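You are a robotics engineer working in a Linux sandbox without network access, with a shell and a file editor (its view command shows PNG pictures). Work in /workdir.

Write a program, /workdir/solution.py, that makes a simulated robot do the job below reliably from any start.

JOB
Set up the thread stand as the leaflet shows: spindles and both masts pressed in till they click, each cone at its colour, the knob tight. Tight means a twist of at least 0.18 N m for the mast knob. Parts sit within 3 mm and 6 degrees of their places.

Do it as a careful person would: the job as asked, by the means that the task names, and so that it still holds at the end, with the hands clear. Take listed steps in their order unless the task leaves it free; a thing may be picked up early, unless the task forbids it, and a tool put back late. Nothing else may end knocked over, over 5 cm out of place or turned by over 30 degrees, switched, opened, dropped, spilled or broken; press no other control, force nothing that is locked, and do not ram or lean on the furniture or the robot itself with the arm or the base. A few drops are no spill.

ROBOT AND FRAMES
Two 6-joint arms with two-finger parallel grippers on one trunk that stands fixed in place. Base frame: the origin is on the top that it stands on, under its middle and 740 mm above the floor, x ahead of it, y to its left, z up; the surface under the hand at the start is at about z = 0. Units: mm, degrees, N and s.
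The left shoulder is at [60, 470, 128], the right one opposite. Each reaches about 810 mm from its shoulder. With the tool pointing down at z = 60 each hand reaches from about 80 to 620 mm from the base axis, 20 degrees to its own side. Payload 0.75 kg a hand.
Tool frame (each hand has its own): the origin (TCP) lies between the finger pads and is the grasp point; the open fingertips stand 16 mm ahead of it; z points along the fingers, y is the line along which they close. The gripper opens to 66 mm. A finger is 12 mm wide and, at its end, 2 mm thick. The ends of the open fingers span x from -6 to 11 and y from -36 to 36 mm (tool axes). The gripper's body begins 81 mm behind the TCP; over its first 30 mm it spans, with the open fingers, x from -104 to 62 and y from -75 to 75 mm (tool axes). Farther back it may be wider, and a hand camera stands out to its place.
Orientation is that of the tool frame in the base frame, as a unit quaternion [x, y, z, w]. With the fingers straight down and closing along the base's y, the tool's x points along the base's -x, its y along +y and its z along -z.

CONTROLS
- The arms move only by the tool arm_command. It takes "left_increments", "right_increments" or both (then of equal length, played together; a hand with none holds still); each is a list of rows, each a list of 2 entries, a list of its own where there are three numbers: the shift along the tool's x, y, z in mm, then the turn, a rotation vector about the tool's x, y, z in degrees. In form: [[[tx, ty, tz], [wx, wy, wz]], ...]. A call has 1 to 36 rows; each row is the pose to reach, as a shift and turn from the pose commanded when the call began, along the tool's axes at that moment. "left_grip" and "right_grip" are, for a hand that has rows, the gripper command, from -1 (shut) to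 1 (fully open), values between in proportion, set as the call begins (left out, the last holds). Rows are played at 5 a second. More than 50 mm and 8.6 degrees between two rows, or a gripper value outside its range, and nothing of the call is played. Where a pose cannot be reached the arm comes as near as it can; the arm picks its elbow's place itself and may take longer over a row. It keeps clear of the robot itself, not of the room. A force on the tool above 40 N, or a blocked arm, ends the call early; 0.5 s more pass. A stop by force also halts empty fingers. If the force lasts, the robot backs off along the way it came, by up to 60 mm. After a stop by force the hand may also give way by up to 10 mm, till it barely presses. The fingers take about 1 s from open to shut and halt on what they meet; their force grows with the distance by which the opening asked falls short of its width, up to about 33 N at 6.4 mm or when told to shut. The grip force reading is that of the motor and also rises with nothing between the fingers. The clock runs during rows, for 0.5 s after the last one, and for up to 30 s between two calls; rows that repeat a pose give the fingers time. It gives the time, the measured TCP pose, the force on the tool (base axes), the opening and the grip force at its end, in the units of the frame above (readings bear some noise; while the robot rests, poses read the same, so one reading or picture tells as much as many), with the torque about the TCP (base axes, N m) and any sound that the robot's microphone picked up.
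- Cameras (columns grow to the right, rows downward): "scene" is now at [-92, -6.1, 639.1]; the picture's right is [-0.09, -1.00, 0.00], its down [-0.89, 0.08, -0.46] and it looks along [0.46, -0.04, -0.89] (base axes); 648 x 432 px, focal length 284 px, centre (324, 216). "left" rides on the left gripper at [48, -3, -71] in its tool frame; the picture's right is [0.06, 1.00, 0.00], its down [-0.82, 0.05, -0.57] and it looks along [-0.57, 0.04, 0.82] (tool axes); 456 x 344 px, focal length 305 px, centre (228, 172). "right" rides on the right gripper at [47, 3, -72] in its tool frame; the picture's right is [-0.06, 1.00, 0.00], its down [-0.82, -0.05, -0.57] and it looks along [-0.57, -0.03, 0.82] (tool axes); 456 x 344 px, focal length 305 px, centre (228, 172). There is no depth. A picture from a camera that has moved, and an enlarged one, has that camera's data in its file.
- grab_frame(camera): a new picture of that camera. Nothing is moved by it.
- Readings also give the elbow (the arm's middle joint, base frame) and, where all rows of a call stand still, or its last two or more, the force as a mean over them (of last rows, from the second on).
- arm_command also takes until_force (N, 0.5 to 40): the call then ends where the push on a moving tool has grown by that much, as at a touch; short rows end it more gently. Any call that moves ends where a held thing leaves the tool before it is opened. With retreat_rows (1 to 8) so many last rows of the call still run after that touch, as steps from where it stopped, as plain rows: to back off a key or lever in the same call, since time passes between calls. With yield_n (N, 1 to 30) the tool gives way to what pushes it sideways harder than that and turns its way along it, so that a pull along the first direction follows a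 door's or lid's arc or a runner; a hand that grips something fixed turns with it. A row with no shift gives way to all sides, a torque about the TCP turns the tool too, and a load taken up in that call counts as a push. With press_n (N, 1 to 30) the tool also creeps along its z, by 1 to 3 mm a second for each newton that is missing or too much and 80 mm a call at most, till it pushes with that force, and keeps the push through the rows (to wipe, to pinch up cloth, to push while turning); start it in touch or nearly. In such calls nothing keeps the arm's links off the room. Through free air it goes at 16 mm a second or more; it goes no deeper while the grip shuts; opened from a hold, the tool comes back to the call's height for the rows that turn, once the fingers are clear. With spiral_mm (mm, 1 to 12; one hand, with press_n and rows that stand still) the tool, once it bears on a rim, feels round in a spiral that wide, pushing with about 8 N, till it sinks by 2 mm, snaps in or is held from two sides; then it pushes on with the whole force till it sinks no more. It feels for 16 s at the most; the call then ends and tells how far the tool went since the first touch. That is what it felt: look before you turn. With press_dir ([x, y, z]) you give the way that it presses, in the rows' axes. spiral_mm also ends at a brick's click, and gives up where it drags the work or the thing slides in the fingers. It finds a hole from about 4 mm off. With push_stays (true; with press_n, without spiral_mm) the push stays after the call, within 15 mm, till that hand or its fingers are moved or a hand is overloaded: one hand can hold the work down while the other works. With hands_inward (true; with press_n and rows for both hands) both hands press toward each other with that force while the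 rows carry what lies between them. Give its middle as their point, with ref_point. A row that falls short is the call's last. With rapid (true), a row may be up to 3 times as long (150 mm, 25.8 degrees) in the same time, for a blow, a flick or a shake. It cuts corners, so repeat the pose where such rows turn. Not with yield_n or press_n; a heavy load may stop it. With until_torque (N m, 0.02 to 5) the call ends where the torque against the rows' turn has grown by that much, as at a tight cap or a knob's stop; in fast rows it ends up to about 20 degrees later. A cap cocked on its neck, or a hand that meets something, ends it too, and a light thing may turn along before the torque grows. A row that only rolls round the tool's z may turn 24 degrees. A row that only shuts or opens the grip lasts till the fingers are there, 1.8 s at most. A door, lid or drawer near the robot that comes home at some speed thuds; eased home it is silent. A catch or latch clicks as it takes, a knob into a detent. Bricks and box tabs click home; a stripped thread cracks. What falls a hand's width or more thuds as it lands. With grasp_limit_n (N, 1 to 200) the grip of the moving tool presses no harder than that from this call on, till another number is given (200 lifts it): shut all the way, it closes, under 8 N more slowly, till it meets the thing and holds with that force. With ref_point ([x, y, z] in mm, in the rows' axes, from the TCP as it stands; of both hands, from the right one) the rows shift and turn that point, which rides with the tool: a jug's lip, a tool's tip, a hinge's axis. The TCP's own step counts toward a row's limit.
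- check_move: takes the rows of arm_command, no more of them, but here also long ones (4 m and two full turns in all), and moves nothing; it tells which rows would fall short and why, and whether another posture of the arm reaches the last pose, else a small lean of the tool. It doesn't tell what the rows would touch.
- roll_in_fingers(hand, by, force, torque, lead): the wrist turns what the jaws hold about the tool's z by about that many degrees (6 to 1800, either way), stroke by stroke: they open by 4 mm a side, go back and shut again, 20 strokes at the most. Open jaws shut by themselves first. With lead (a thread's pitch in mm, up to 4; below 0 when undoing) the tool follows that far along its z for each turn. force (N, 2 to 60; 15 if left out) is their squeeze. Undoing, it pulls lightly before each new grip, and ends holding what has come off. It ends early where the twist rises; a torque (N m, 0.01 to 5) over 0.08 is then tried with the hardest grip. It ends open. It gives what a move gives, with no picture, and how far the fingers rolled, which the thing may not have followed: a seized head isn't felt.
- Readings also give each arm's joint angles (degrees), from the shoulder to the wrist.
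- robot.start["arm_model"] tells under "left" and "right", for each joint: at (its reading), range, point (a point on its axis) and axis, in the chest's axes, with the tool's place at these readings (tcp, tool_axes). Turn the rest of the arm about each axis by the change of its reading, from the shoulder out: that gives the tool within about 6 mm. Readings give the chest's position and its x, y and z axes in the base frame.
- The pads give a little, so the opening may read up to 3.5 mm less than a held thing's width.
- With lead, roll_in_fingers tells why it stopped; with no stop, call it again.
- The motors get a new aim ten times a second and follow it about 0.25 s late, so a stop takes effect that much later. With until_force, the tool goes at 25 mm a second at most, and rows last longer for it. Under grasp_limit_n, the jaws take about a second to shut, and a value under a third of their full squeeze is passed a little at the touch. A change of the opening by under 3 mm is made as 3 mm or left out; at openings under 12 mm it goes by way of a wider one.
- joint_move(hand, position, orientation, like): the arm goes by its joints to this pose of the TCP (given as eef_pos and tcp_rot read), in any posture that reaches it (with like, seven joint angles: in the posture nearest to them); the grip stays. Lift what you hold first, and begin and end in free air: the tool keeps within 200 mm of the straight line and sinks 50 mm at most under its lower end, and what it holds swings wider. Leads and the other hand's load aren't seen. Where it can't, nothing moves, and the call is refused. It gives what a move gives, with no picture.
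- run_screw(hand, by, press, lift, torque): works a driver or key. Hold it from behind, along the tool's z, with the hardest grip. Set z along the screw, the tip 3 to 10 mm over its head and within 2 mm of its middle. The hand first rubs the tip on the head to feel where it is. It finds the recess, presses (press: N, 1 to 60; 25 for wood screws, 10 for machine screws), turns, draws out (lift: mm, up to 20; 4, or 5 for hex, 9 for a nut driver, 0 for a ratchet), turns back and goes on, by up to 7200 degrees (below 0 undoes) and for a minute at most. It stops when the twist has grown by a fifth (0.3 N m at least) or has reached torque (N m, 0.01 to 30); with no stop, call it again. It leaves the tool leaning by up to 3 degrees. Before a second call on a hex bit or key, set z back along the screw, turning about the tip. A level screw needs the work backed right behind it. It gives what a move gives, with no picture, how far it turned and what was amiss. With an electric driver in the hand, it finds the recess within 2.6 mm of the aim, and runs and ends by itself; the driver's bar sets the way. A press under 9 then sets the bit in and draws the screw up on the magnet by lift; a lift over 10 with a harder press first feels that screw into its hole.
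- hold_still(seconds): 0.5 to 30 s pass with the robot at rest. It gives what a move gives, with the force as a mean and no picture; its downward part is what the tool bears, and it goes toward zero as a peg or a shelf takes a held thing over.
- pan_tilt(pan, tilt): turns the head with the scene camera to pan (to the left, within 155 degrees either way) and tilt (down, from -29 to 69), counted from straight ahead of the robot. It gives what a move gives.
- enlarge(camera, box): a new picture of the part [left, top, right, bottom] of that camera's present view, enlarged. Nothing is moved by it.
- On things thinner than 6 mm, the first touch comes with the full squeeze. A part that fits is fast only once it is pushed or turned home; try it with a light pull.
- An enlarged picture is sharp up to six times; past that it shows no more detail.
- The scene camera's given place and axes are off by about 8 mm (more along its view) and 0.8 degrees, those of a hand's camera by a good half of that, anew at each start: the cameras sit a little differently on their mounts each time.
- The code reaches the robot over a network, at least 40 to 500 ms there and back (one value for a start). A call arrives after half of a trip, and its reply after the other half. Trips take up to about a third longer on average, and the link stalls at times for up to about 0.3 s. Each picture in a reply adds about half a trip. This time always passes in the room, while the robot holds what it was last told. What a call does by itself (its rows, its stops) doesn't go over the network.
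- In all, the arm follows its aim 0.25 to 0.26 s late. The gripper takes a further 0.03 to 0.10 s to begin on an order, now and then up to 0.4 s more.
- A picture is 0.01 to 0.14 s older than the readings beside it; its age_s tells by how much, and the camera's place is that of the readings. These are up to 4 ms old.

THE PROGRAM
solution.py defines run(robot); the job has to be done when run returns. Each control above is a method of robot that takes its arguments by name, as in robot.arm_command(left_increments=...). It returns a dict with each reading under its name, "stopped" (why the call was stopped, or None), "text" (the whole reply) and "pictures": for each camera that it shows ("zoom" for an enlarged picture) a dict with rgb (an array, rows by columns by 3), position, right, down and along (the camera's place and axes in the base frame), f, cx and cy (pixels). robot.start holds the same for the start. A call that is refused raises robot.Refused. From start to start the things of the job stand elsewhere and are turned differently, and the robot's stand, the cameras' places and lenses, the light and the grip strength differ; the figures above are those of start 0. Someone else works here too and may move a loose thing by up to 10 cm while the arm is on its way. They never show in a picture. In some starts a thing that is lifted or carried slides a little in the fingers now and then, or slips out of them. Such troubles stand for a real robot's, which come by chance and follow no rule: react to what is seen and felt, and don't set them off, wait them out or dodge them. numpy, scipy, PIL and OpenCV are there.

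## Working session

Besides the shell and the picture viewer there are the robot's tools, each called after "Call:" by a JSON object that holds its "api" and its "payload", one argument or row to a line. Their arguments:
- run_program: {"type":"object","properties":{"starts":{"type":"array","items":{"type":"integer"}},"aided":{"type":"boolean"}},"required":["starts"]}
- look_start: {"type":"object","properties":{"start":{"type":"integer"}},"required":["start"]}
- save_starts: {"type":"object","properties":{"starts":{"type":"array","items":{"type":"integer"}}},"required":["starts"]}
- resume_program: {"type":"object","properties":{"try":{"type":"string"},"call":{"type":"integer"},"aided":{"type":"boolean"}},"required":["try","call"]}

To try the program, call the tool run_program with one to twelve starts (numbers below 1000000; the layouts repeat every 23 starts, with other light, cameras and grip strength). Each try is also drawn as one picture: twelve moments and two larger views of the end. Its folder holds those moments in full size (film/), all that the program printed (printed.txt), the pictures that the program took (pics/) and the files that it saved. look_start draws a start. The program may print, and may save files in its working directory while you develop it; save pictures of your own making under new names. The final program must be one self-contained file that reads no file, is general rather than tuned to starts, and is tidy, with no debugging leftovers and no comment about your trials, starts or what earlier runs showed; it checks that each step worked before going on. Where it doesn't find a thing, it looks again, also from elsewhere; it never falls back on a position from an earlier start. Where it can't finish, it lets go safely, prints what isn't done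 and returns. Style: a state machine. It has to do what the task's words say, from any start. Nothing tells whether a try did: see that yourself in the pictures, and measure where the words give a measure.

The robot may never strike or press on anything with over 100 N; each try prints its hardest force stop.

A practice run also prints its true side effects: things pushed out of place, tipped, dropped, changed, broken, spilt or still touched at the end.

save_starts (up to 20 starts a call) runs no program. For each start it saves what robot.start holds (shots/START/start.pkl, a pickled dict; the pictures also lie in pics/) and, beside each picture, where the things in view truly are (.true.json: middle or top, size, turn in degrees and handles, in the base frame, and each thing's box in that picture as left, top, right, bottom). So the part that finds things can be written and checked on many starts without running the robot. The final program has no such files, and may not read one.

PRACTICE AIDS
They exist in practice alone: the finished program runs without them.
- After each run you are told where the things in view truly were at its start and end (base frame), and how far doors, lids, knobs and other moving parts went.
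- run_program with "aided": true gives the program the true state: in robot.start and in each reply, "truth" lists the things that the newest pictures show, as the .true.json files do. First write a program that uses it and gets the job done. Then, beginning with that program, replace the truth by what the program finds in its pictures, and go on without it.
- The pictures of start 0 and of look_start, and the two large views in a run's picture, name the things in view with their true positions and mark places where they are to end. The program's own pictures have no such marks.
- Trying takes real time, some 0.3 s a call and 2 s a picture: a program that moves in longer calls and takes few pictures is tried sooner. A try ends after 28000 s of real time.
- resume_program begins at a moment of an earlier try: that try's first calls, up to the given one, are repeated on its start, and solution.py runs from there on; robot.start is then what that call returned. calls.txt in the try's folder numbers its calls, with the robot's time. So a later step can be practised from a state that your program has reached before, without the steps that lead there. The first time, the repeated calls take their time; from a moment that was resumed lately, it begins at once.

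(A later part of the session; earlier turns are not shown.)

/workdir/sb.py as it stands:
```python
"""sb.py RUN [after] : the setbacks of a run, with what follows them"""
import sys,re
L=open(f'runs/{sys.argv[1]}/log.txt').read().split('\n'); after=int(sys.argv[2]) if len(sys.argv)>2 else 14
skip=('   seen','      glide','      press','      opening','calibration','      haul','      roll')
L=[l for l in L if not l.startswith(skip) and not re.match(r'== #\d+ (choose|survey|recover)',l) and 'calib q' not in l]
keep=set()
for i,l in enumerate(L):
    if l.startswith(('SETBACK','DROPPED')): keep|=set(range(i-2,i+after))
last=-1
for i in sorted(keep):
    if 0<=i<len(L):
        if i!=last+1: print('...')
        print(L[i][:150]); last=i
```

```bash
cd /workdir; cat src/h_job.py
```

```text
# ---------------------------------------------------------------- the state machine

WIGGLES = [(0, 0, 0), (1.3, 0, 3), (-1.3, 0, -3), (0, 1.3, 0), (0, -1.3, 0)]   # mm, mm and degrees
TIGHT = 0.23    # N m as read, with a margin over what the job asks


class Job:
    """Each state does one step, checks that it worked, and returns the next state."""

    MOST_STEPS = 400
    MOST_SETBACKS = 9   # without another part getting home in between

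    def __init__(self, robot):
        self.rig, self.world = Rig(robot), World()
        self.overview = None        # the latest picture of the whole table
        self.was_short = False      # whether a part was missing in it
        self.complete = None        # the last picture before it with no part missing
        self.lost_at = None         # where a part was last known to be
        self.hunts = 0              # how many have been in vain
        self.calibrated_at = None   # the base's pose when the arms were last calibrated on it
        self.base_goal = None       # where the base is being slid to
        self.pull = self.carry = None
        self.held = None            # the pose of the carried part in the tool's frame
        self.doubtful = None        # a part that may or may not be in its place on the stand
        self.guessed = []           # where the part that is being hunted may be
        self.busy = None            # the hand that set out last
        self.hopeless = False       # whether there have been too many setbacks to go on

    def run(self, state):
        setbacks = []
        for _ in range(self.MOST_STEPS):
            dump(self, state)  #DEV
            try:
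                state = state()
            except (Setback, ValueError, TypeError, cv2.error) as setback:
                if not isinstance(setback, Setback): import traceback; log("CRASH", traceback.format_exc()); print("CRASH")  #DEV
                print(f"{state.__name__}: {setback}")
                log("SETBACK", state.__name__, setback)  #DEV
                if len(setbacks) >= DEV_SETBACKS: break  #DEV
                setbacks.append(sum(t.home for t in self.world.fitted))
                if self.busy:
                    self.world.shunned = self.world.shunned[-3:] + [self.rig.arms[self.busy].pose()]
                spent = setbacks.count(setbacks[-1]) - self.MOST_SETBACKS
                self.hopeless, state = self.hopeless or spent >= 0, self.recover if spent < 3 else None
            if state is None:
                break
        pickle.dump(TRACE, open("trace.pkl", "wb"))  #DEV
        self.report()

    # ------------------------------------------------------------ states

    def begin(self):
        self.rig.call("pan_tilt", pan=0, tilt=62)
        for hand, arm in self.rig.arms.items():
            arm.swing(PARK[hand], 66)
        return self.survey

    def survey(self):
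        self.look_over()
        if self.calibrated_at is None or not self.world.fitted and effort(self.calibrated_at, self.world.base.pose) > 30:
            return self.calibrate
        return self.choose

    def calibrate(self):
        calibration, world = self.rig.calibration, self.world
        calibration.base_has_moved(world.base.pose)
        calibration.add(self.overview, Fit([self.overview], base_shape, world.base.pose, spread(5, 12, DEG, 0.03)))
        for arm in self.rig.arms.values():
            self.calibrate_arm(arm, thorough=self.calibrated_at is None)
        log("calibration", calibration.residuals, calibration.x[-3:], *[calibration.offsets(h) / DEG for h in HANDS], *[calibration.x[calibration.MOUNT[h]][:3] for h in HANDS])  #DEV
        self.overview.pose = calibration.camera("scene", self.overview.reported)
        self.calibrated_at = calibration.base()
        world.wall_distance = None
        world.survey(self.overview)
        return self.choose

    def choose(self):
        world, self.guessed = self.world, []
        if self.held is not None:
            return self.replan
        if self.doubtful:
            return self.inspect
        unfinished = next((t for t in world.fitted if not t.home), None)
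        if unfinished:
            return self.tighten if unfinished.kind is KNOB else self.press
        if due(world) is None:
            return self.finish
        parts = [t for t in world.racked() + world.loose if t.kind is due(world)]
        if not parts or (world.missing() and not self.hunts):
            return self.hunt if self.hunts < 3 else self.give_up
        if any(thing.suspect for thing in parts):
            return self.review
        if any(t.kind is BAR and not is_upright(t.pose) for t in world.loose):
            return self.tip_over
        if due(world) in (SPINDLE, HOLDER) and (self.base_goal is not None or not workable(world.base.pose, 14)):
            return self.make_room
        self.carry = (None if world.fitted else plan_clearing(world)) or plan_fitting(world, parts)
        return self.pick

    def hunt(self):
        """Looks for a missing part, which may have fallen over or onto something."""
        self.look_over()
        for thing in self.world.missing()[:1]:
            if not any(self.examine(guess, 0.6 - 0.08 * self.hunts) for guess in self.guesses(thing)):
                self.hunts += 1
                raise Setback(f"the {thing} is nowhere to be seen")
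        self.hunts = 0
        return self.choose

    def review(self):
        """Has a close look at a part that may have rolled on, or that a hand did not find as the overview shows it."""
        thing = next(t for t in self.world.loose if t.suspect and t.kind is due(self.world))
        thing.suspect, self.lost_at = False, thing.middle()
        if not self.examine(thing) and not thing.is_astray():
            self.world.put(thing)
        return self.choose

    def tip_over(self):
        """Lays the guide bar flat after it has fallen onto its edge."""
        bar = next(t for t in self.world.loose if t.kind is BAR)
        hand, (above, hold, lifted, leant, away) = plan_tipping(bar, self.world.obstacles(bar))
        arm = self.rig.arms[hand]
        self.travel(arm, above, 30)
        self.world.forget(bar)
        self.lost_at = bar.middle()
        arm.ease(hold, (14, 4, 0), -hold[:3, 2])
        self.grip(arm, bar, BAR.height)
        arm.glide(lifted, leant, step=8)
        arm.set_opening(28)
        arm.glide(away, step=8)
        self.lost_at = apply(leant, TIPS)
        return self.survey

    def make_room(self):
        """Plans the next pull on the base, or first clears a part out of its way."""
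        move = None if self.base_goal is None else Move(self.world, self.base_goal)
        if move is None or move.pulls is None:
            move = plan_move(self.world)
        self.base_goal = move.goal if move.pulls else None
        if not move.pulls:
            return self.survey
        if not move.in_the_way:
            self.pull = move.pulls[0]
            return self.haul
        for thing in move.in_the_way:
            self.carry = plan_set_aside(self.world, thing, move.end, move.swept())
            if self.carry:
                return self.pick
        raise Setback(f"there is no room to set the {move.in_the_way[0]} aside")

    def haul(self):
        pull, base, arm = self.pull, self.world.base, self.rig.arms[self.pull.hand]
        self.travel(arm, backed(base.pose @ pull.grip, 45), 66)
        self.sight_base(self.look(arm, base), 8)
        poses = [base.pose @ inv(pull.poses[0]) @ B @ pull.grip for B in pull.poses]
        arm.ease(poses[0], (24, 14, 0), -poses[0][:3, 2])
        self.grip(arm, base, 2 * SEAT_RADIUS)
        way = (poses[-1] - poses[0])[:3, 3] / gap(poses[-1], poses[0])
        arm.haul(poses[1:], way * (10 + 8 * abs(way @ base.pose[:3, 0])) + UP * 4)
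        uncovered = footprint(base.pose, BASE.solids, 15)
        reached = min(poses, key=lambda T: gap(T, arm.pose()))
        self.world.move_base(shifted(reached @ inv(pull.grip), (apply(arm.pose(), PAD) - apply(reached, PAD)) * (1, 1, 0)))
        self.world.bare |= uncovered
        arm.set_opening(66)
        arm.glide(backed(arm.pose(), 55))
        self.sight_base(self.look(arm, base), 20, about=apply(arm.pose(), PAD))
        return self.make_room

    def pick(self):
        carry, thing = self.carry, self.carry.thing
        kind, arm, at = thing.kind, self.rig.arms[carry.hand], thing.pose @ flat(0, 0, carry.pick_spin)
        log("pick", thing, thing.pose[:3, 3], "lean %.0f" % (lean_of(at) / DEG), "to", carry.seat, carry.goal[:3, 3], "lean %.0f" % (lean_of(carry.goal) / DEG), carry.hand, "tilt %.0f %.0f" % (carry.pick_tilt / DEG, carry.tilt / DEG), "cost %.1f" % carry.cost)  #DEV

        def tool(back=0.0):
            return backed(grasp(at, kind, 0, carry.pick_tilt), back)
        self.travel(arm, tool(stand_off(kind)), wide_for(kind))
        at = self.sight_part(arm, thing, at, 14)
        arm.glide(tool(stand_off(kind) - 10), tool(9), step=10)
        at = self.sight_part(arm, thing, at, 4)
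        arm.ease(tool(), (4, 0), -arm.pose()[:3, 2])
        arm.settle(tool(), 1.5)
        if kind in CLICK_IN and at[2, 2] < 0.5 and thing.middle()[2] < 12:
            arm.feel_down(6)    # a thin rod lying on the table is held well only with the fingertips right down
        if arm.touches():
            arm.relax()
        self.grip(arm, thing, kind.width)
        x, _, z = apply(holding(kind, 0, carry.pick_tilt) @ inv(arm.pose()) @ at, UP * kind.grip) - UP * kind.grip
        log("      held", twist(holding(kind, 0, carry.pick_tilt) @ inv(arm.pose()) @ at) / np.r_[1, 1, 1, DEG, DEG, DEG])  #DEV
        self.held = inv(holding(kind, 0, carry.tilt)) @ pose((x, 0, z))
        self.world.take(thing)
        arm.glide(shifted(arm.pose(), UP * carry.rise_at_pick()), step=6)
        return self.place

    def place(self):
        carry, thing = self.carry, self.carry.thing
        kind, arm, clicks = thing.kind, self.rig.arms[carry.hand], self.rig.clicks

        def target(rise=0.0):
            goal = carry.goal if carry.seat is None else seated(kind, self.world.base.pose, carry.seat)
            return shifted(goal @ flat(0, 0, carry.place_spin) @ inv(self.held), UP * rise)
        self.travel(arm, target(carry.rise_at_goal()))
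        for _ in range(5):
            view = self.look(arm, self.world.base)
            if is_upright(thing.pose):
                self.sight_held(arm, view)
            if carry.seat is not None:
                self.sight_base(view, 3)
            if gap(arm.pose(), target()) < 10 and arm.pose()[2, 3] > target(carry.depth() + 6)[2, 3]:
                short = self.lower(arm, target(), carry.depth())
                if self.rig.clicks > clicks or short < (kind.drop if carry.depth() else 25):
                    break
                arm.glide(shifted(arm.pose(), UP * (carry.rise_at_goal() - short)), step=8)
            else:
                arm.glide(target(carry.rise_at_goal()), step=6)
        else:
            raise Setback(f"the {thing} does not go into its place")
        arm.relax()
        thing.pose, thing.seat, thing.slot = target() @ self.held, carry.seat, carry.slot
        thing.home = carry.seat is not None and self.rig.clicks > clicks
        self.carry, self.held, self.doubtful = None, None, None if carry.seat is None else thing
        self.world.put(thing)
        arm.set_opening(wide_for(kind))
        arm.glide(backed(arm.pose(), stand_off(kind) - 8), step=10)
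        if self.doubtful and self.is_in_place(arm, thing):
            self.accept(thing)
        if not is_upright(carry.goal) and not self.examine(thing):
            self.lost_at = thing.middle()
            raise Setback(f"the {thing} has rolled away")
        return self.choose

    def replan(self):
        """Finds another way to set down the part in hand: where it was going, else where it came from."""
        carry, thing = self.carry, self.carry.thing
        if carry.seat is not None:
            carry.goal = seated(thing.kind, self.world.base.pose, carry.seat)
        carry.tries += 1
        if carry.tries > 2 or not carry.plan_placing(self.world.obstacles()):
            self.carry = plan_putting_down(self.world, carry)
        return self.place

    def inspect(self):
        """Looks at the place where the doubtful part should be."""
        thing = self.doubtful
        thing.pose = seated(thing.kind, self.world.base.pose, thing.seat)
        for hand, T in plan_inspection(thing, self.world.obstacles(thing)):
            self.travel(self.rig.arms[hand], T, 66)
            if self.is_in_place(self.rig.arms[hand], thing):
                self.accept(thing)
                return self.choose
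        self.world.fitted = [t for t in self.world.fitted if t is not thing]
        self.doubtful = None
        raise Setback(f"the {thing} is not in its place")

    def press(self):
        thing = next(t for t in self.world.fitted if not t.home)

        def top():
            return apply(seated(thing.kind, self.world.base.pose, thing.seat), UP * (thing.kind.height + 1))
        hand, T = plan_press(top(), self.world.obstacles(thing), self.busy)
        log("press", thing, hand)  #DEV
        arm, planned, fresh = self.rig.arms[hand], top(), hand != self.busy
        self.travel(arm, shifted(T, UP * 14), 0)
        if fresh:
            self.sight_base(self.look(arm, self.world.base), 3)
        T = shifted(T, top() - planned)
        arm.ease(T, (8, 3))
        arm.settle(shifted(T, UP * 3))
        thing.home = arm.press()
        firm = abs(arm.pose()[2, 3] - T[2, 3] + 1) < 4
        arm.glide(shifted(T, UP * 16), step=6)
        thing.presses += firm
        thing.home |= thing.presses > 1     # it stays put under the hardest push, so it has clicked before
        if not thing.home:
            self.doubtful = thing
            raise Setback(f"the {thing} did not click")
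        return self.choose

    def tighten(self):
        knob = self.doubtful = self.world.fitted[-1]
        hand = min(HANDS, key=lambda hand: norm(knob.pose[:3, 3] - SHOULDER[hand]))
        arm, out = self.rig.arms[hand], knob.pose[:3, 3] - SHOULDER[hand]
        self.travel(arm, tool_down(knob.pose[:3, 3] + UP * 38, np.arctan2(out[1], out[0])), 46)
        knob.pose = self.sight_part(arm, knob, knob.pose, 4)
        hold = np.r_[knob.pose[:2, 3], KNOB.seat + 18.5]
        for stroke in range(14):
            arm.roll(-150 * DEG, 23 * DEG)
            if stroke == 0:
                arm.ease(tool_down(hold, heading_of(arm.pose())), (8, 3, 0))
            arm.settle(tool_down(hold, heading_of(arm.pose())), 1.8)
            self.grip(arm, knob, KNOB.width)
            if stroke == 0:
                arm.bear_down(4)    # until the thread has taken, the knob could be lifted off
            if arm.roll(150 * DEG, 12 * DEG, until_torque=0.15):
                knob.home = arm.wring(TIGHT + 0.05) >= TIGHT
            elif stroke == 0:
                arm.relax()
            arm.set_opening(44)
            if knob.home:
                self.doubtful = None
                arm.glide(shifted(arm.pose(), UP * 22), step=8)
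                return self.choose
        raise Setback("the knob does not come tight")

    def recover(self):
        """Draws the busy hand out of trouble; it keeps a part that it still holds."""
        if self.busy is None:
            return self.finish if self.hopeless else self.survey
        arm, carry = self.rig.arms[self.busy], self.carry
        arm.relax()
        if self.held is None and carry:
            self.carry, self.lost_at = None, carry.thing.middle()
            self.world.forget(carry.thing)
        elif self.held is not None and arm.opening() < 0.7 * carry.thing.kind.width:
            self.held = self.carry = self.world.carried = None
            self.lost_at = arm.pose()[:3, 3] * (1, 1, 0)
            if carry.seat is not None and gap(arm.pose(), carry.goal) < 90:
                self.doubtful = Thing(carry.thing.kind, carry.goal, carry.thing.colour, seat=carry.seat)
        if self.held is not None:
            rise = carry.goal[2, 3] + carry.rise_at_goal() - (arm.pose() @ self.held)[2, 3]
            if rise > 3 and gap(arm.pose() @ self.held, carry.goal) < 30:
                arm.glide(shifted(arm.pose(), UP * rise), step=8)
        else:
            arm.set_opening(min(max(arm.opening() + 16, 30), 66))
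            if clearance(arm.hand, arm.pose(), arm.opening(), self.obstacles()) < 12:
                self.back_off(arm)
        return self.give_up if self.hopeless else self.survey

    def give_up(self):
        """Sets down what is in hand and parks."""
        if self.held is not None:
            self.carry = plan_putting_down(self.world, self.carry)
            self.place()
        return self.finish

    def finish(self):
        for arm in self.rig.arms.values():
            self.park(arm)
        return None

    def report(self):
        undone = [f"{len(seats_for(kind)) - done} x {kind.name}" for kind in ORDER
                  if (done := sum(t.kind is kind and t.home for t in self.world.fitted)) < len(seats_for(kind))]
        print("Not done: " + ", ".join(undone) if undone else "The thread stand is set up.")

    # ------------------------------------------------------------ moving

    def obstacles(self):
        """The obstacles for a way, with a part taken to be wherever it may be."""
        maybe = self.guessed + [self.doubtful] * bool(self.doubtful)
        return Obstacles(self.world.things() + maybe, self.world.wall_distance)

    def park(self, arm):
        if effort(arm.pose(), PARK[arm.hand]) > 40:
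            self.travel(arm, PARK[arm.hand], parking=True)

    def travel(self, arm, T, opening=None, parking=False, margin=16.0):
        """Takes a hand to T by a clear way, with the other one parked."""
        if not parking:
            self.park(next(other for other in self.rig.arms.values() if other is not arm))
        carrying = self.held is not None and arm.hand == self.carry.hand
        load = apply(self.held, self.carry.thing.kind.skin) if carrying else None
        widest = max(arm.opening(), opening or 0)
        self.busy = arm.hand
        route = find_route(arm.hand, arm.pose(), T, widest, self.obstacles(), load, margin)
        arm.glide(*route, step=28 if carrying else 36, opening=opening)

    def back_off(self, arm):
        ways = [backed(arm.pose(), by) for by in (45, 30, 15)] + [shifted(arm.pose(), UP * by) for by in (30, 15)]
        arm.glide(next((T for T in ways if joint_margin(inverse(arm.hand, T)) > -5 * DEG), arm.pose()), step=10)

    def grip(self, arm, thing, width):
        if abs(arm.set_opening(0) - width + 1) > 3.5:
            raise Setback(f"the fingers did not get hold of the {thing}")

    def lower(self, arm, T, depth):
        """Lowers the held part into its place, wiggling it if it sticks; tells how far it stays short of T."""
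        clicks = self.rig.clicks
        arm.ease(T, (depth + 9, depth + 3))
        arm.settle(shifted(T, UP * (depth + 3)))
        kind, wiggles, about = self.carry.thing.kind, list(WIGGLES) if depth else [], T @ self.held
        for _ in range(16):
            short, sticks = arm.pose()[2, 3] - T[2, 3], arm.force()[2] > arm.TOUCH
            if self.rig.clicks > clicks or short < (kind.drop - 1 if sticks else 0.7) or (sticks and not wiggles):
                break
            if sticks:
                x, y, yaw = wiggles.pop(0)
                S = about @ flat(x, y, yaw * DEG * bool(kind.sides)) @ inv(self.held)
                arm.glide(shifted(S, UP * (short - 4)), step=6)
            else:
                arm.ease(T, [-0.5 if short < 9 else max(short - (7 if short > depth else 22), 5)])
        return arm.pose()[2, 3] - T[2, 3]

    def accept(self, thing):
        """Books a part as being in its place; one that has to click or be tightened is not home yet."""
        self.doubtful, thing.home = None, thing.home or thing.kind not in CLICK_IN + (KNOB,)
        if thing not in self.world.fitted:
            self.world.put(thing)

    # ------------------------------------------------------------ looking

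    def look(self, arm, at):
        view = arm.look(spare=0 if self.held is None else 6)
        for thing in self.world.things():
            if not thing.same(at):
                thing.hide_in(view)
        return view

    def look_over(self):
        for arm in self.rig.arms.values():
            self.park(arm)
        if self.overview and not self.was_short:
            self.complete = self.overview
        self.overview = self.rig.overview()
        self.world.survey(self.overview)
        self.was_short = bool(self.world.missing())
        for thing in self.world.loose:
            thing.suspect = not is_upright(thing.pose) or (self.lost_at is not None and norm((thing.middle() - self.lost_at)[:2]) < 30)

    def looks_at(self, point, count, distances):
        """Views of a point from the hand that is nearest to it."""
        for hand in sorted(HANDS, key=lambda hand: norm(point - SHOULDER[hand])):
            poses = plan_looks(hand, [point], self.obstacles(), count, 25, distances)
            for T in poses:
                self.travel(self.rig.arms[hand], T, 66)
                yield self.rig.arms[hand].look()
            if poses:
                return

    def outlooks(self):
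        """Views to hunt in, each with an earlier one to compare it with: the overview, then the hands' views."""
        for arm in self.rig.arms.values():
            arm.hide_in(self.overview)
        yield from ((self.overview, earlier) for earlier in dict.fromkeys([self.complete, None]))
        start = self.world.base.middle() if self.lost_at is None else self.lost_at
        points = [np.array([x, y, 0.0]) for x in (130, 370, 600) for y in (-420, -140, 140, 420)]
        for point in [start] + sorted(points, key=lambda point: norm(point - start)):
            yield from ((view, None) for view in self.looks_at(point, 1 + (point is start), (250, 330)))

    def guesses(self, thing):
        """Where a missing part may be: in a hole under where it was lost, then view by view, and no place twice."""
        self.guessed = [Thing(thing.kind, mouth @ pose(-UP * depth)) for mouth, depth in self.world.holes(thing.kind)]
        tried = [t for t in self.guessed if self.lost_at is not None and gap(t.pose, pose(self.lost_at)) < 20]
        yield from tried
        for view, earlier in self.outlooks():
            fresh = [guess for guess in self.world.hunt(view, thing, earlier)
                     if all(norm(guess.middle() - t.middle()) > 25 for t in tried)][:3]
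            tried += fresh
            self.guessed += fresh
            yield from fresh

    def examine(self, thing, least=0.45):
        """Finds a loose part's pose from close by, from three sides; forgets the part if it is not there."""
        world, middle = self.world, thing.middle()
        world.forget(thing)
        world.put(thing)
        views = list(self.looks_at(middle, 3, 150 + thing.kind.height / 4 + np.array([0, 40])))
        world.forget(thing)
        for view in views:
            world.hide_in(view)
        fit = views and identify(views, thing.kind, middle, world.holes(thing.kind))
        if fit: [note("examine_" + thing.kind.name.split()[-1], view, fit.shape, thing.pose, fit) for view in views]  #DEV
        if not fit or fit.quality < least:
            return False
        thing.pose = levelled(thing.kind, fit.pose)
        world.put(thing)
        return True

    def calibrate_arm(self, arm, thorough):
        calibration, base, views = self.rig.calibration, self.world.base, []
        targets = apply(base.pose, [(x, 0, SEAT_TOP) for x in (-110, -50, 0, 50, 110)])
        for T in plan_looks(arm.hand, targets, self.world.obstacles(), 7 if thorough else 3, 35):
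            self.travel(arm, T, 66, margin=32)
            view = self.look(arm, base)
            swing = np.array([0, 0, 0, 11, 11, 9]) * DEG * (1 if thorough else 0.3)
            guess = search(view, base_shape, base.pose, swing, about=view.pose, step=5)[0][0]
            fit = Fit([view], base_shape, guess, spread(10, 15, 3 * DEG, 3 * DEG), reaches=(16, 12, 8, 5, 3, 2, 2))
            note("calib", view, base_shape, base.pose, fit)  #DEV
            views.append(view)
            if fit.quality > 0.55 and fit.count > 60:
                calibration.add(view, fit)
                self.world.move_base(calibration.base())
        if thorough:
            view = views[0]
            view.rgb, view.blurred, view.pose = np.max([v.rgb for v in views], 0), {}, calibration.mount(arm.hand)
            view.cover[:] = -np.inf
            guess = search(view, open_fingers_shape, np.eye(4), (9, 9, 9, 0, 0, 0), step=4)[0][0]
            fit = Fit([view], open_fingers_shape, guess, spread(3, 3, 0.5 * DEG, 0.5 * DEG))
            note("fingers", view, open_fingers_shape, np.eye(4), fit)  #DEV
            if fit.quality > 0.5:
                calibration.add(view, fit, of_base=False)
                self.world.move_base(calibration.base())

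    def sight_base(self, view, span, about=None):
        base = self.world.base
        if len(outline_in(view, base_shape, base.pose)[0]) < 30:
            return
        pivot = base.pose if about is None else pose((*about[:2], 0))
        fit = locate(view, base_shape, base.pose, (span, span, 0, 0, 0, span * 0.008 * (about is not None)),
                     spread(min(span, 5), yaw=min(span, 5) / 200), pivot)
        note("base", view, base_shape, base.pose, fit)  #DEV
        if fit.quality < 0.45:
            raise Setback("the base is not where it was")
        self.world.move_base(fit.pose)

    def sight_part(self, arm, thing, at, span):
        """The pose of a part that stands within span of at, as the hand's camera sees it."""
        if not is_upright(at):
            return at
        kind, view = thing.kind, self.look(arm, thing)
        yaw = span * {BAR: 0.004, MAST: 0.005, EXTENSION: 0.025}.get(kind, 0)
        loose = spread(3, kind.width / 12, 0.3 * DEG, yaw, kind.grip)
        fit = locate(view, kind.shape, at, (span, span, 0, 0, 0, yaw), loose)
        note(kind.name.split()[-1], view, kind.shape, at, fit)  #DEV
        if kind is KNOB and fit.quality > 0.3 and has_hole(view, fit.pose @ UPTURNED):
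            thing.pose, self.carry = fit.pose @ UPTURNED, None
            raise Setback("the knob is upside down")
        if fit.quality < (0.42 if span > 4 else 0.3):
            raise Setback(f"the {thing} is not where it was")
        return levelled(kind, fit.pose)

    def is_in_place(self, arm, thing):
        kind, view = thing.kind, self.look(arm, thing)
        fit = locate(view, kind.shape, thing.pose, (3, 3, 0, 0, 0, 0), spread(2, 2, DEG, 0.03 * bool(kind.sides)))
        note("placed_" + kind.name.split()[-1], view, kind.shape, thing.pose, fit)  #DEV
        return fit.quality > 0.42 and abs(fit.pose[2, 3] - thing.pose[2, 3]) < (8 if kind is KNOB else 4)

    def sight_held(self, arm, view):
        """Finds how the part sits in the fingers: as before, or slid along them."""
        kind, before = self.carry.thing.kind, arm.pose() @ self.held

        def fit_from(x, z, slack):
            guess = before @ pose((x, 0, z + kind.grip), rot_y(0.4 * DEG * x)) @ pose(-UP * kind.grip)
            pitch = 4 * DEG if kind is BAR else (0.8 + 0.8 * slack) * DEG
            loose = spread((slack, 0.6), slack, (0.7 * DEG, pitch), 0.01 * bool(kind.sides), kind.grip)
            fit = Fit([view], kind.shape, guess, loose, reaches=(8, 5, 3, 3))
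            x, _, z = apply(inv(before) @ fit.pose, UP * kind.grip) - UP * kind.grip
            fit.quality -= 0.25 * abs(x) / kind.width + 0.015 * max(z, 0)   # it is likelier to have slid down
            return fit
        fit = fit_from(0, 0, 0.9)
        if fit.quality < 0.82:
            across, down = int(kind.width / 13), min(kind.height - kind.grip + 4, 34)
            slides = itertools.product(4.5 * np.arange(-across, across + 1), np.arange(6.5, -down, -2.5))
            slid = max((fit_from(x, z, 1.5) for x, z in slides), key=lambda fit: fit.quality)
            fit = slid if slid.quality > fit.quality + 0.1 else fit
        note("held_" + kind.name.split()[-1], view, kind.shape, before, fit)  #DEV
        if fit.quality > 0.42:
            self.held = inv(arm.pose()) @ fit.pose
        view.hide(apply(arm.pose() @ self.held, kind.skin))


def run(robot):
    if resume(robot): return  #DEV
    job = Job(robot)
    job.run(job.begin)
```

```bash
cd /workdir; cat src/i_dev.py; cat build.py; python3 build.py; cp runs/050_start144/st/0562.pkl resume.pkl; sed -n 555,572p runs/050_start144/calls.txt | cut -c1-200
```

```text
import os, pickle  #DEV
DEV_SETBACKS = 9  #DEV
TRACE = []  #DEV
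KINDS = {k.name: k for k in ORDER + (BASE, RACK)}  #DEV
class _P(pickle.Pickler):  #DEV
    def persistent_id(self, o): return ("kind", o.name) if isinstance(o, Kind) else ("obj", type(o).__name__, o.__dict__, id(o)) if type(o).__name__ in ("Thing", "World", "Carry", "Pull", "Calibration") else None  #DEV
class _U(pickle.Unpickler):  #DEV
    memo_ = None  #DEV
    def persistent_load(self, p):  #DEV
        if p[0] == "kind": return KINDS[p[1]]  #DEV
        self.memo_ = self.memo_ or {}  #DEV
        if p[3] not in self.memo_: o = object.__new__(globals()[p[1]]); o.__dict__.update(p[2]); self.memo_[p[3]] = o  #DEV
        return self.memo_[p[3]]  #DEV
def dump(job, state):  #DEV
    n = getattr(job.rig, "calls", 0); log("== #%d %s t=%.0f" % (n, state.__name__, job.rig.reading["time"]))  #DEV
    if state.__name__ in ("choose", "make_room", "calibrate"): return  #DEV
    os.makedirs("st", exist_ok=True); pickle.dump(TRACE, open("trace.pkl", "wb"))  #DEV
    d = {k: v for k, v in job.__dict__.items() if k not in ("rig", "overview", "complete")}  #DEV
    with open("st/%04d.pkl" % n, "wb") as f: _P(f).dump((state.__name__, d, job.rig.calibration, {h: a.aim for h, a in job.rig.arms.items()}, n))  #DEV
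def resume(robot):  #DEV
    if not os.path.exists("/workdir/resume.pkl") or robot.start["time"] == 0: return False  #DEV
    Calibration.__init__ = lambda *a: None; job = Job(robot)  #DEV
    name, d, job.rig.calibration, aims, job.rig.calls = _U(open("/workdir/resume.pkl", "rb")).load()  #DEV
    job.__dict__.update(d)  #DEV
    for h in HANDS: job.rig.arms[h].aim = aims[h]  #DEV
    job.run(getattr(job, name)); return True  #DEV
def note(tag, view, shape, guess, fit):  #DEV
    d = twist(inv(guess) @ fit.pose) / np.r_[1, 1, 1, DEG, DEG, DEG]  #DEV
    log("   #%d %s q=%.2f n=%d" % (view.number, tag, fit.quality, fit.count), "d", d.round(1), "at", fit.pose[:3, 3].round(1))  #DEV
    if LOG is None: return  #DEV
    os.makedirs("dbg", exist_ok=True); img = view.rgb.copy()  #DEV
    img[view.cover > 0] //= np.array([1, 1, 2], "u1")  #DEV
    for T, col in ((guess, (0, 255, 255)), (fit.pose, (255, 0, 0))):  #DEV
        for p in outline_in(view, shape, T)[1]: cv2.circle(img, (int((p[0] - .5) * 16), int((p[1] - .5) * 16)), 13, col, -1, cv2.LINE_AA, 4)  #DEV
    cv2.putText(img, "%d %s %.2f" % (view.number, tag, fit.quality), (4, 16), 0, .55, (255, 255, 0), 1)  #DEV
    cv2.imwrite("dbg/%04d_%s.jpg" % (view.number, tag), img[..., ::-1])  #DEV
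    np.savez_compressed("dbg/%04d_%s.npz" % (view.number, tag), pose=view.pose, cover=view.cover, guess=guess, fit=fit.pose, rgb=view.rgb, f=view.f, centre=view.centre)  #DEV
"""build.py [exp/main.py ...] [--final] : concatenates src modules (+ experiment) into solution.py"""
import sys,glob
final='--final' in sys.argv
files=sorted(glob.glob('/workdir/src/[a-z]_*.py'))+[a for a in sys.argv[1:] if not a.startswith('--')]
text=''.join(open(f).read() for f in files)
if final: text=''.join(l for l in text.splitlines(True) if '#DEV' not in l)
compile(text,'solution.py','exec')
open('/workdir/solution.py','w').write(text); print(len(text.splitlines()),'lines')
2668 lines
555 1055.0 s grab_frame
556 1056.4 s arm_command
557 1057.7 s arm_command
558 1059.5 s arm_command
559 1061.6 s arm_command
560 1065.0 s arm_command
561 1066.5 s arm_command
562 1068.3 s arm_command
563 1073.7 s arm_command
564 1073.8 s enlarge
565 1074.1 s enlarge
566 1074.3 s enlarge
567 1074.6 s enlarge
568 1074.8 s enlarge
569 1075.0 s enlarge
570 1077.3 s enlarge
571 1077.6 s enlarge
572 1077.8 s enlarge
```

Call:
{"api": "resume_program", "payload": {
  "try": "050_start144",
  "call": 562
}}

```text
start 144: the program ran to its end; ended at 1414 s after 149 calls; force stops 0; side effects: none; picture: runs/051_start144/film.png
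truly, at the start (base frame, mm): thread stand base middle [306.0, 46.0, 20.0], turned -84.0 degrees; cone holder middle [508.0, -382.0, 16.0], turned 14.0 degrees; overlock cone middle [421.0, 300.0, 48.0], turned -96.0 degrees; cone holder middle [290.0, -214.0, 16.0], turned 61.0 degrees; overlock cone middle [295.0, 314.0, 48.0], turned -78.0 degrees; cone holder middle [425.0, -7.0, 16.0], turned -89.0 degrees; overlock cone middle [427.0, 388.0, 48.0], turned -13.0 degrees; cone holder middle [209.0, -314.0, 16.0], turned -70.0 degrees; overlock cone middle [341.0, 496.0, 48.0], turned -160.0 degrees; thread guide bar middle [151.0, 111.0, 7.0], turned -78.0 degrees; spindle middle [426.0, -130.0, 59.0], turned -61.0 degrees; spindle middle [445.0, -164.0, 59.0], turned -61.0 degrees; spindle middle [463.0, -197.0, 59.0], turned -61.0 degrees; spindle middle [481.0, -230.0, 59.0], turned -61.0 degrees; lower mast middle [501.0, -265.0, 83.0], turned -61.0 degrees; mast extension middle [386.0, -357.0, 58.0], turned -119.0 degrees
truly, at the end (base frame, mm): thread stand base middle [320.0, -106.0, 20.0], turned -71.0 degrees; cone holder middle [369.0, -243.0, 39.0], turned 33.0 degrees; overlock cone middle [277.0, 32.0, 75.0], turned -137.0 degrees; overlock cone middle [303.0, -49.0, 75.0], turned -103.0 degrees; overlock cone middle [343.0, -164.0, 75.0], turned 5.0 degrees; overlock cone middle [369.0, -242.0, 75.0], turned 30.0 degrees; thread guide bar middle [323.0, -105.0, 248.0], turned 108.0 degrees; lower mast middle [323.0, -105.0, 90.0], turned -71.0 degrees; mast extension middle [323.0, -105.0, 209.0], turned -71.0 degrees; mast knob middle [323.0, -105.0, 264.0], turned -132.0 degrees; leaflet middle [611.0, 300.0, 133.0], turned -97.0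 degrees; spindle block middle [463.0, -198.0, 13.0], turned -61.0 degrees
The thread stand is set up.
```

```bash
cd /workdir; python3 sb.py 051_start144 | tail -30; grep -n "==" runs/051_start144/printed.txt | head -30; ls runs/050_start149/st | head -40; cp runs/050_start149/st/0174.pkl resume.pkl
```

```text
0000.pkl
0003.pkl
0039.pkl
0047.pkl
0057.pkl
0072.pkl
0084.pkl
0104.pkl
0113.pkl
0124.pkl
0136.pkl
0144.pkl
0154.pkl
0166.pkl
0174.pkl
0176.pkl
0183.pkl
0305.pkl
0307.pkl
0309.pkl
0316.pkl
0328.pkl
0334.pkl
0340.pkl
0342.pkl
0349.pkl
0361.pkl
0368.pkl
0565.pkl
0567.pkl
0574.pkl
0580.pkl
0583.pkl
0585.pkl
0592.pkl
0598.pkl
0604.pkl
0757.pkl
0759.pkl
0766.pkl
```

Call:
{"api": "resume_program", "payload": {
  "try": "050_start149",
  "call": 174
}}

```text
start 149: the program ran to its end; ended at 1253 s after 475 calls; force stops 0; side effects: none; picture: runs/052_start149/film.png
truly, at the start (base frame, mm): thread stand base middle [331.0, 21.0, 20.0], turned -89.0 degrees; cone holder middle [468.0, -108.0, 16.0], turned 80.0 degrees; overlock cone middle [381.0, 348.0, 48.0], turned -115.0 degrees; cone holder middle [178.0, -223.0, 16.0], turned 110.0 degrees; overlock cone middle [151.0, 295.0, 48.0], turned -175.0 degrees; cone holder middle [265.0, -229.0, 16.0], turned 80.0 degrees; overlock cone middle [445.0, 472.0, 48.0], turned -92.0 degrees; cone holder middle [97.0, -50.0, 16.0], turned -4.0 degrees; overlock cone middle [218.0, 414.0, 48.0], turned 110.0 degrees; thread guide bar middle [234.0, 30.0, 7.0], turned -86.0 degrees; spindle middle [473.0, -232.0, 59.0], turned -64.0 degrees; spindle middle [489.0, -266.0, 59.0], turned -64.0 degrees; spindle middle [506.0, -300.0, 59.0], turned -64.0 degrees; spindle middle [522.0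, -335.0, 59.0], turned -64.0 degrees; lower mast middle [539.0, -371.0, 83.0], turned -64.0 degrees; mast extension middle [260.0, -386.0, 58.0], turned -52.0 degrees
truly, at the end (base frame, mm): thread stand base middle [358.0, -144.0, 20.0], turned -78.0 degrees; overlock cone middle [331.0, -3.0, 75.0], turned -148.0 degrees; cone holder middle [373.0, -203.0, 39.0], turned 93.0 degrees; overlock cone middle [347.0, -85.0, 75.0], turned 96.0 degrees; overlock cone middle [373.0, -202.0, 75.0], turned -20.0 degrees; cone holder middle [391.0, -286.0, 39.0], turned -96.0 degrees; overlock cone middle [391.0, -286.0, 75.0], turned 76.0 degrees; thread guide bar middle [361.0, -144.0, 248.0], turned 102.0 degrees; spindle middle [391.0, -286.0, 56.0], turned -78.0 degrees; lower mast middle [361.0, -144.0, 90.0], turned 12.0 degrees; mast extension middle [361.0, -144.0, 209.0], turned 11.0 degrees; mast knob middle [361.0, -144.0, 264.0], turned 45.0 degrees; spindle block middle [504.0, -303.0, 13.0], turned -64.0 degrees; leaflet middle [631.0, 254.0, 133.0], turned -99.0 degrees
place: the right arm was stopped: stopped in row 7 (right hand): the held thing left the tool; the commanded pose is now the measured one
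The thread stand is set up.
```

```bash
cd /workdir; rm -f resume.pkl; cp -r src src_bak14; python3 build.py
```

```text
2668 lines
```

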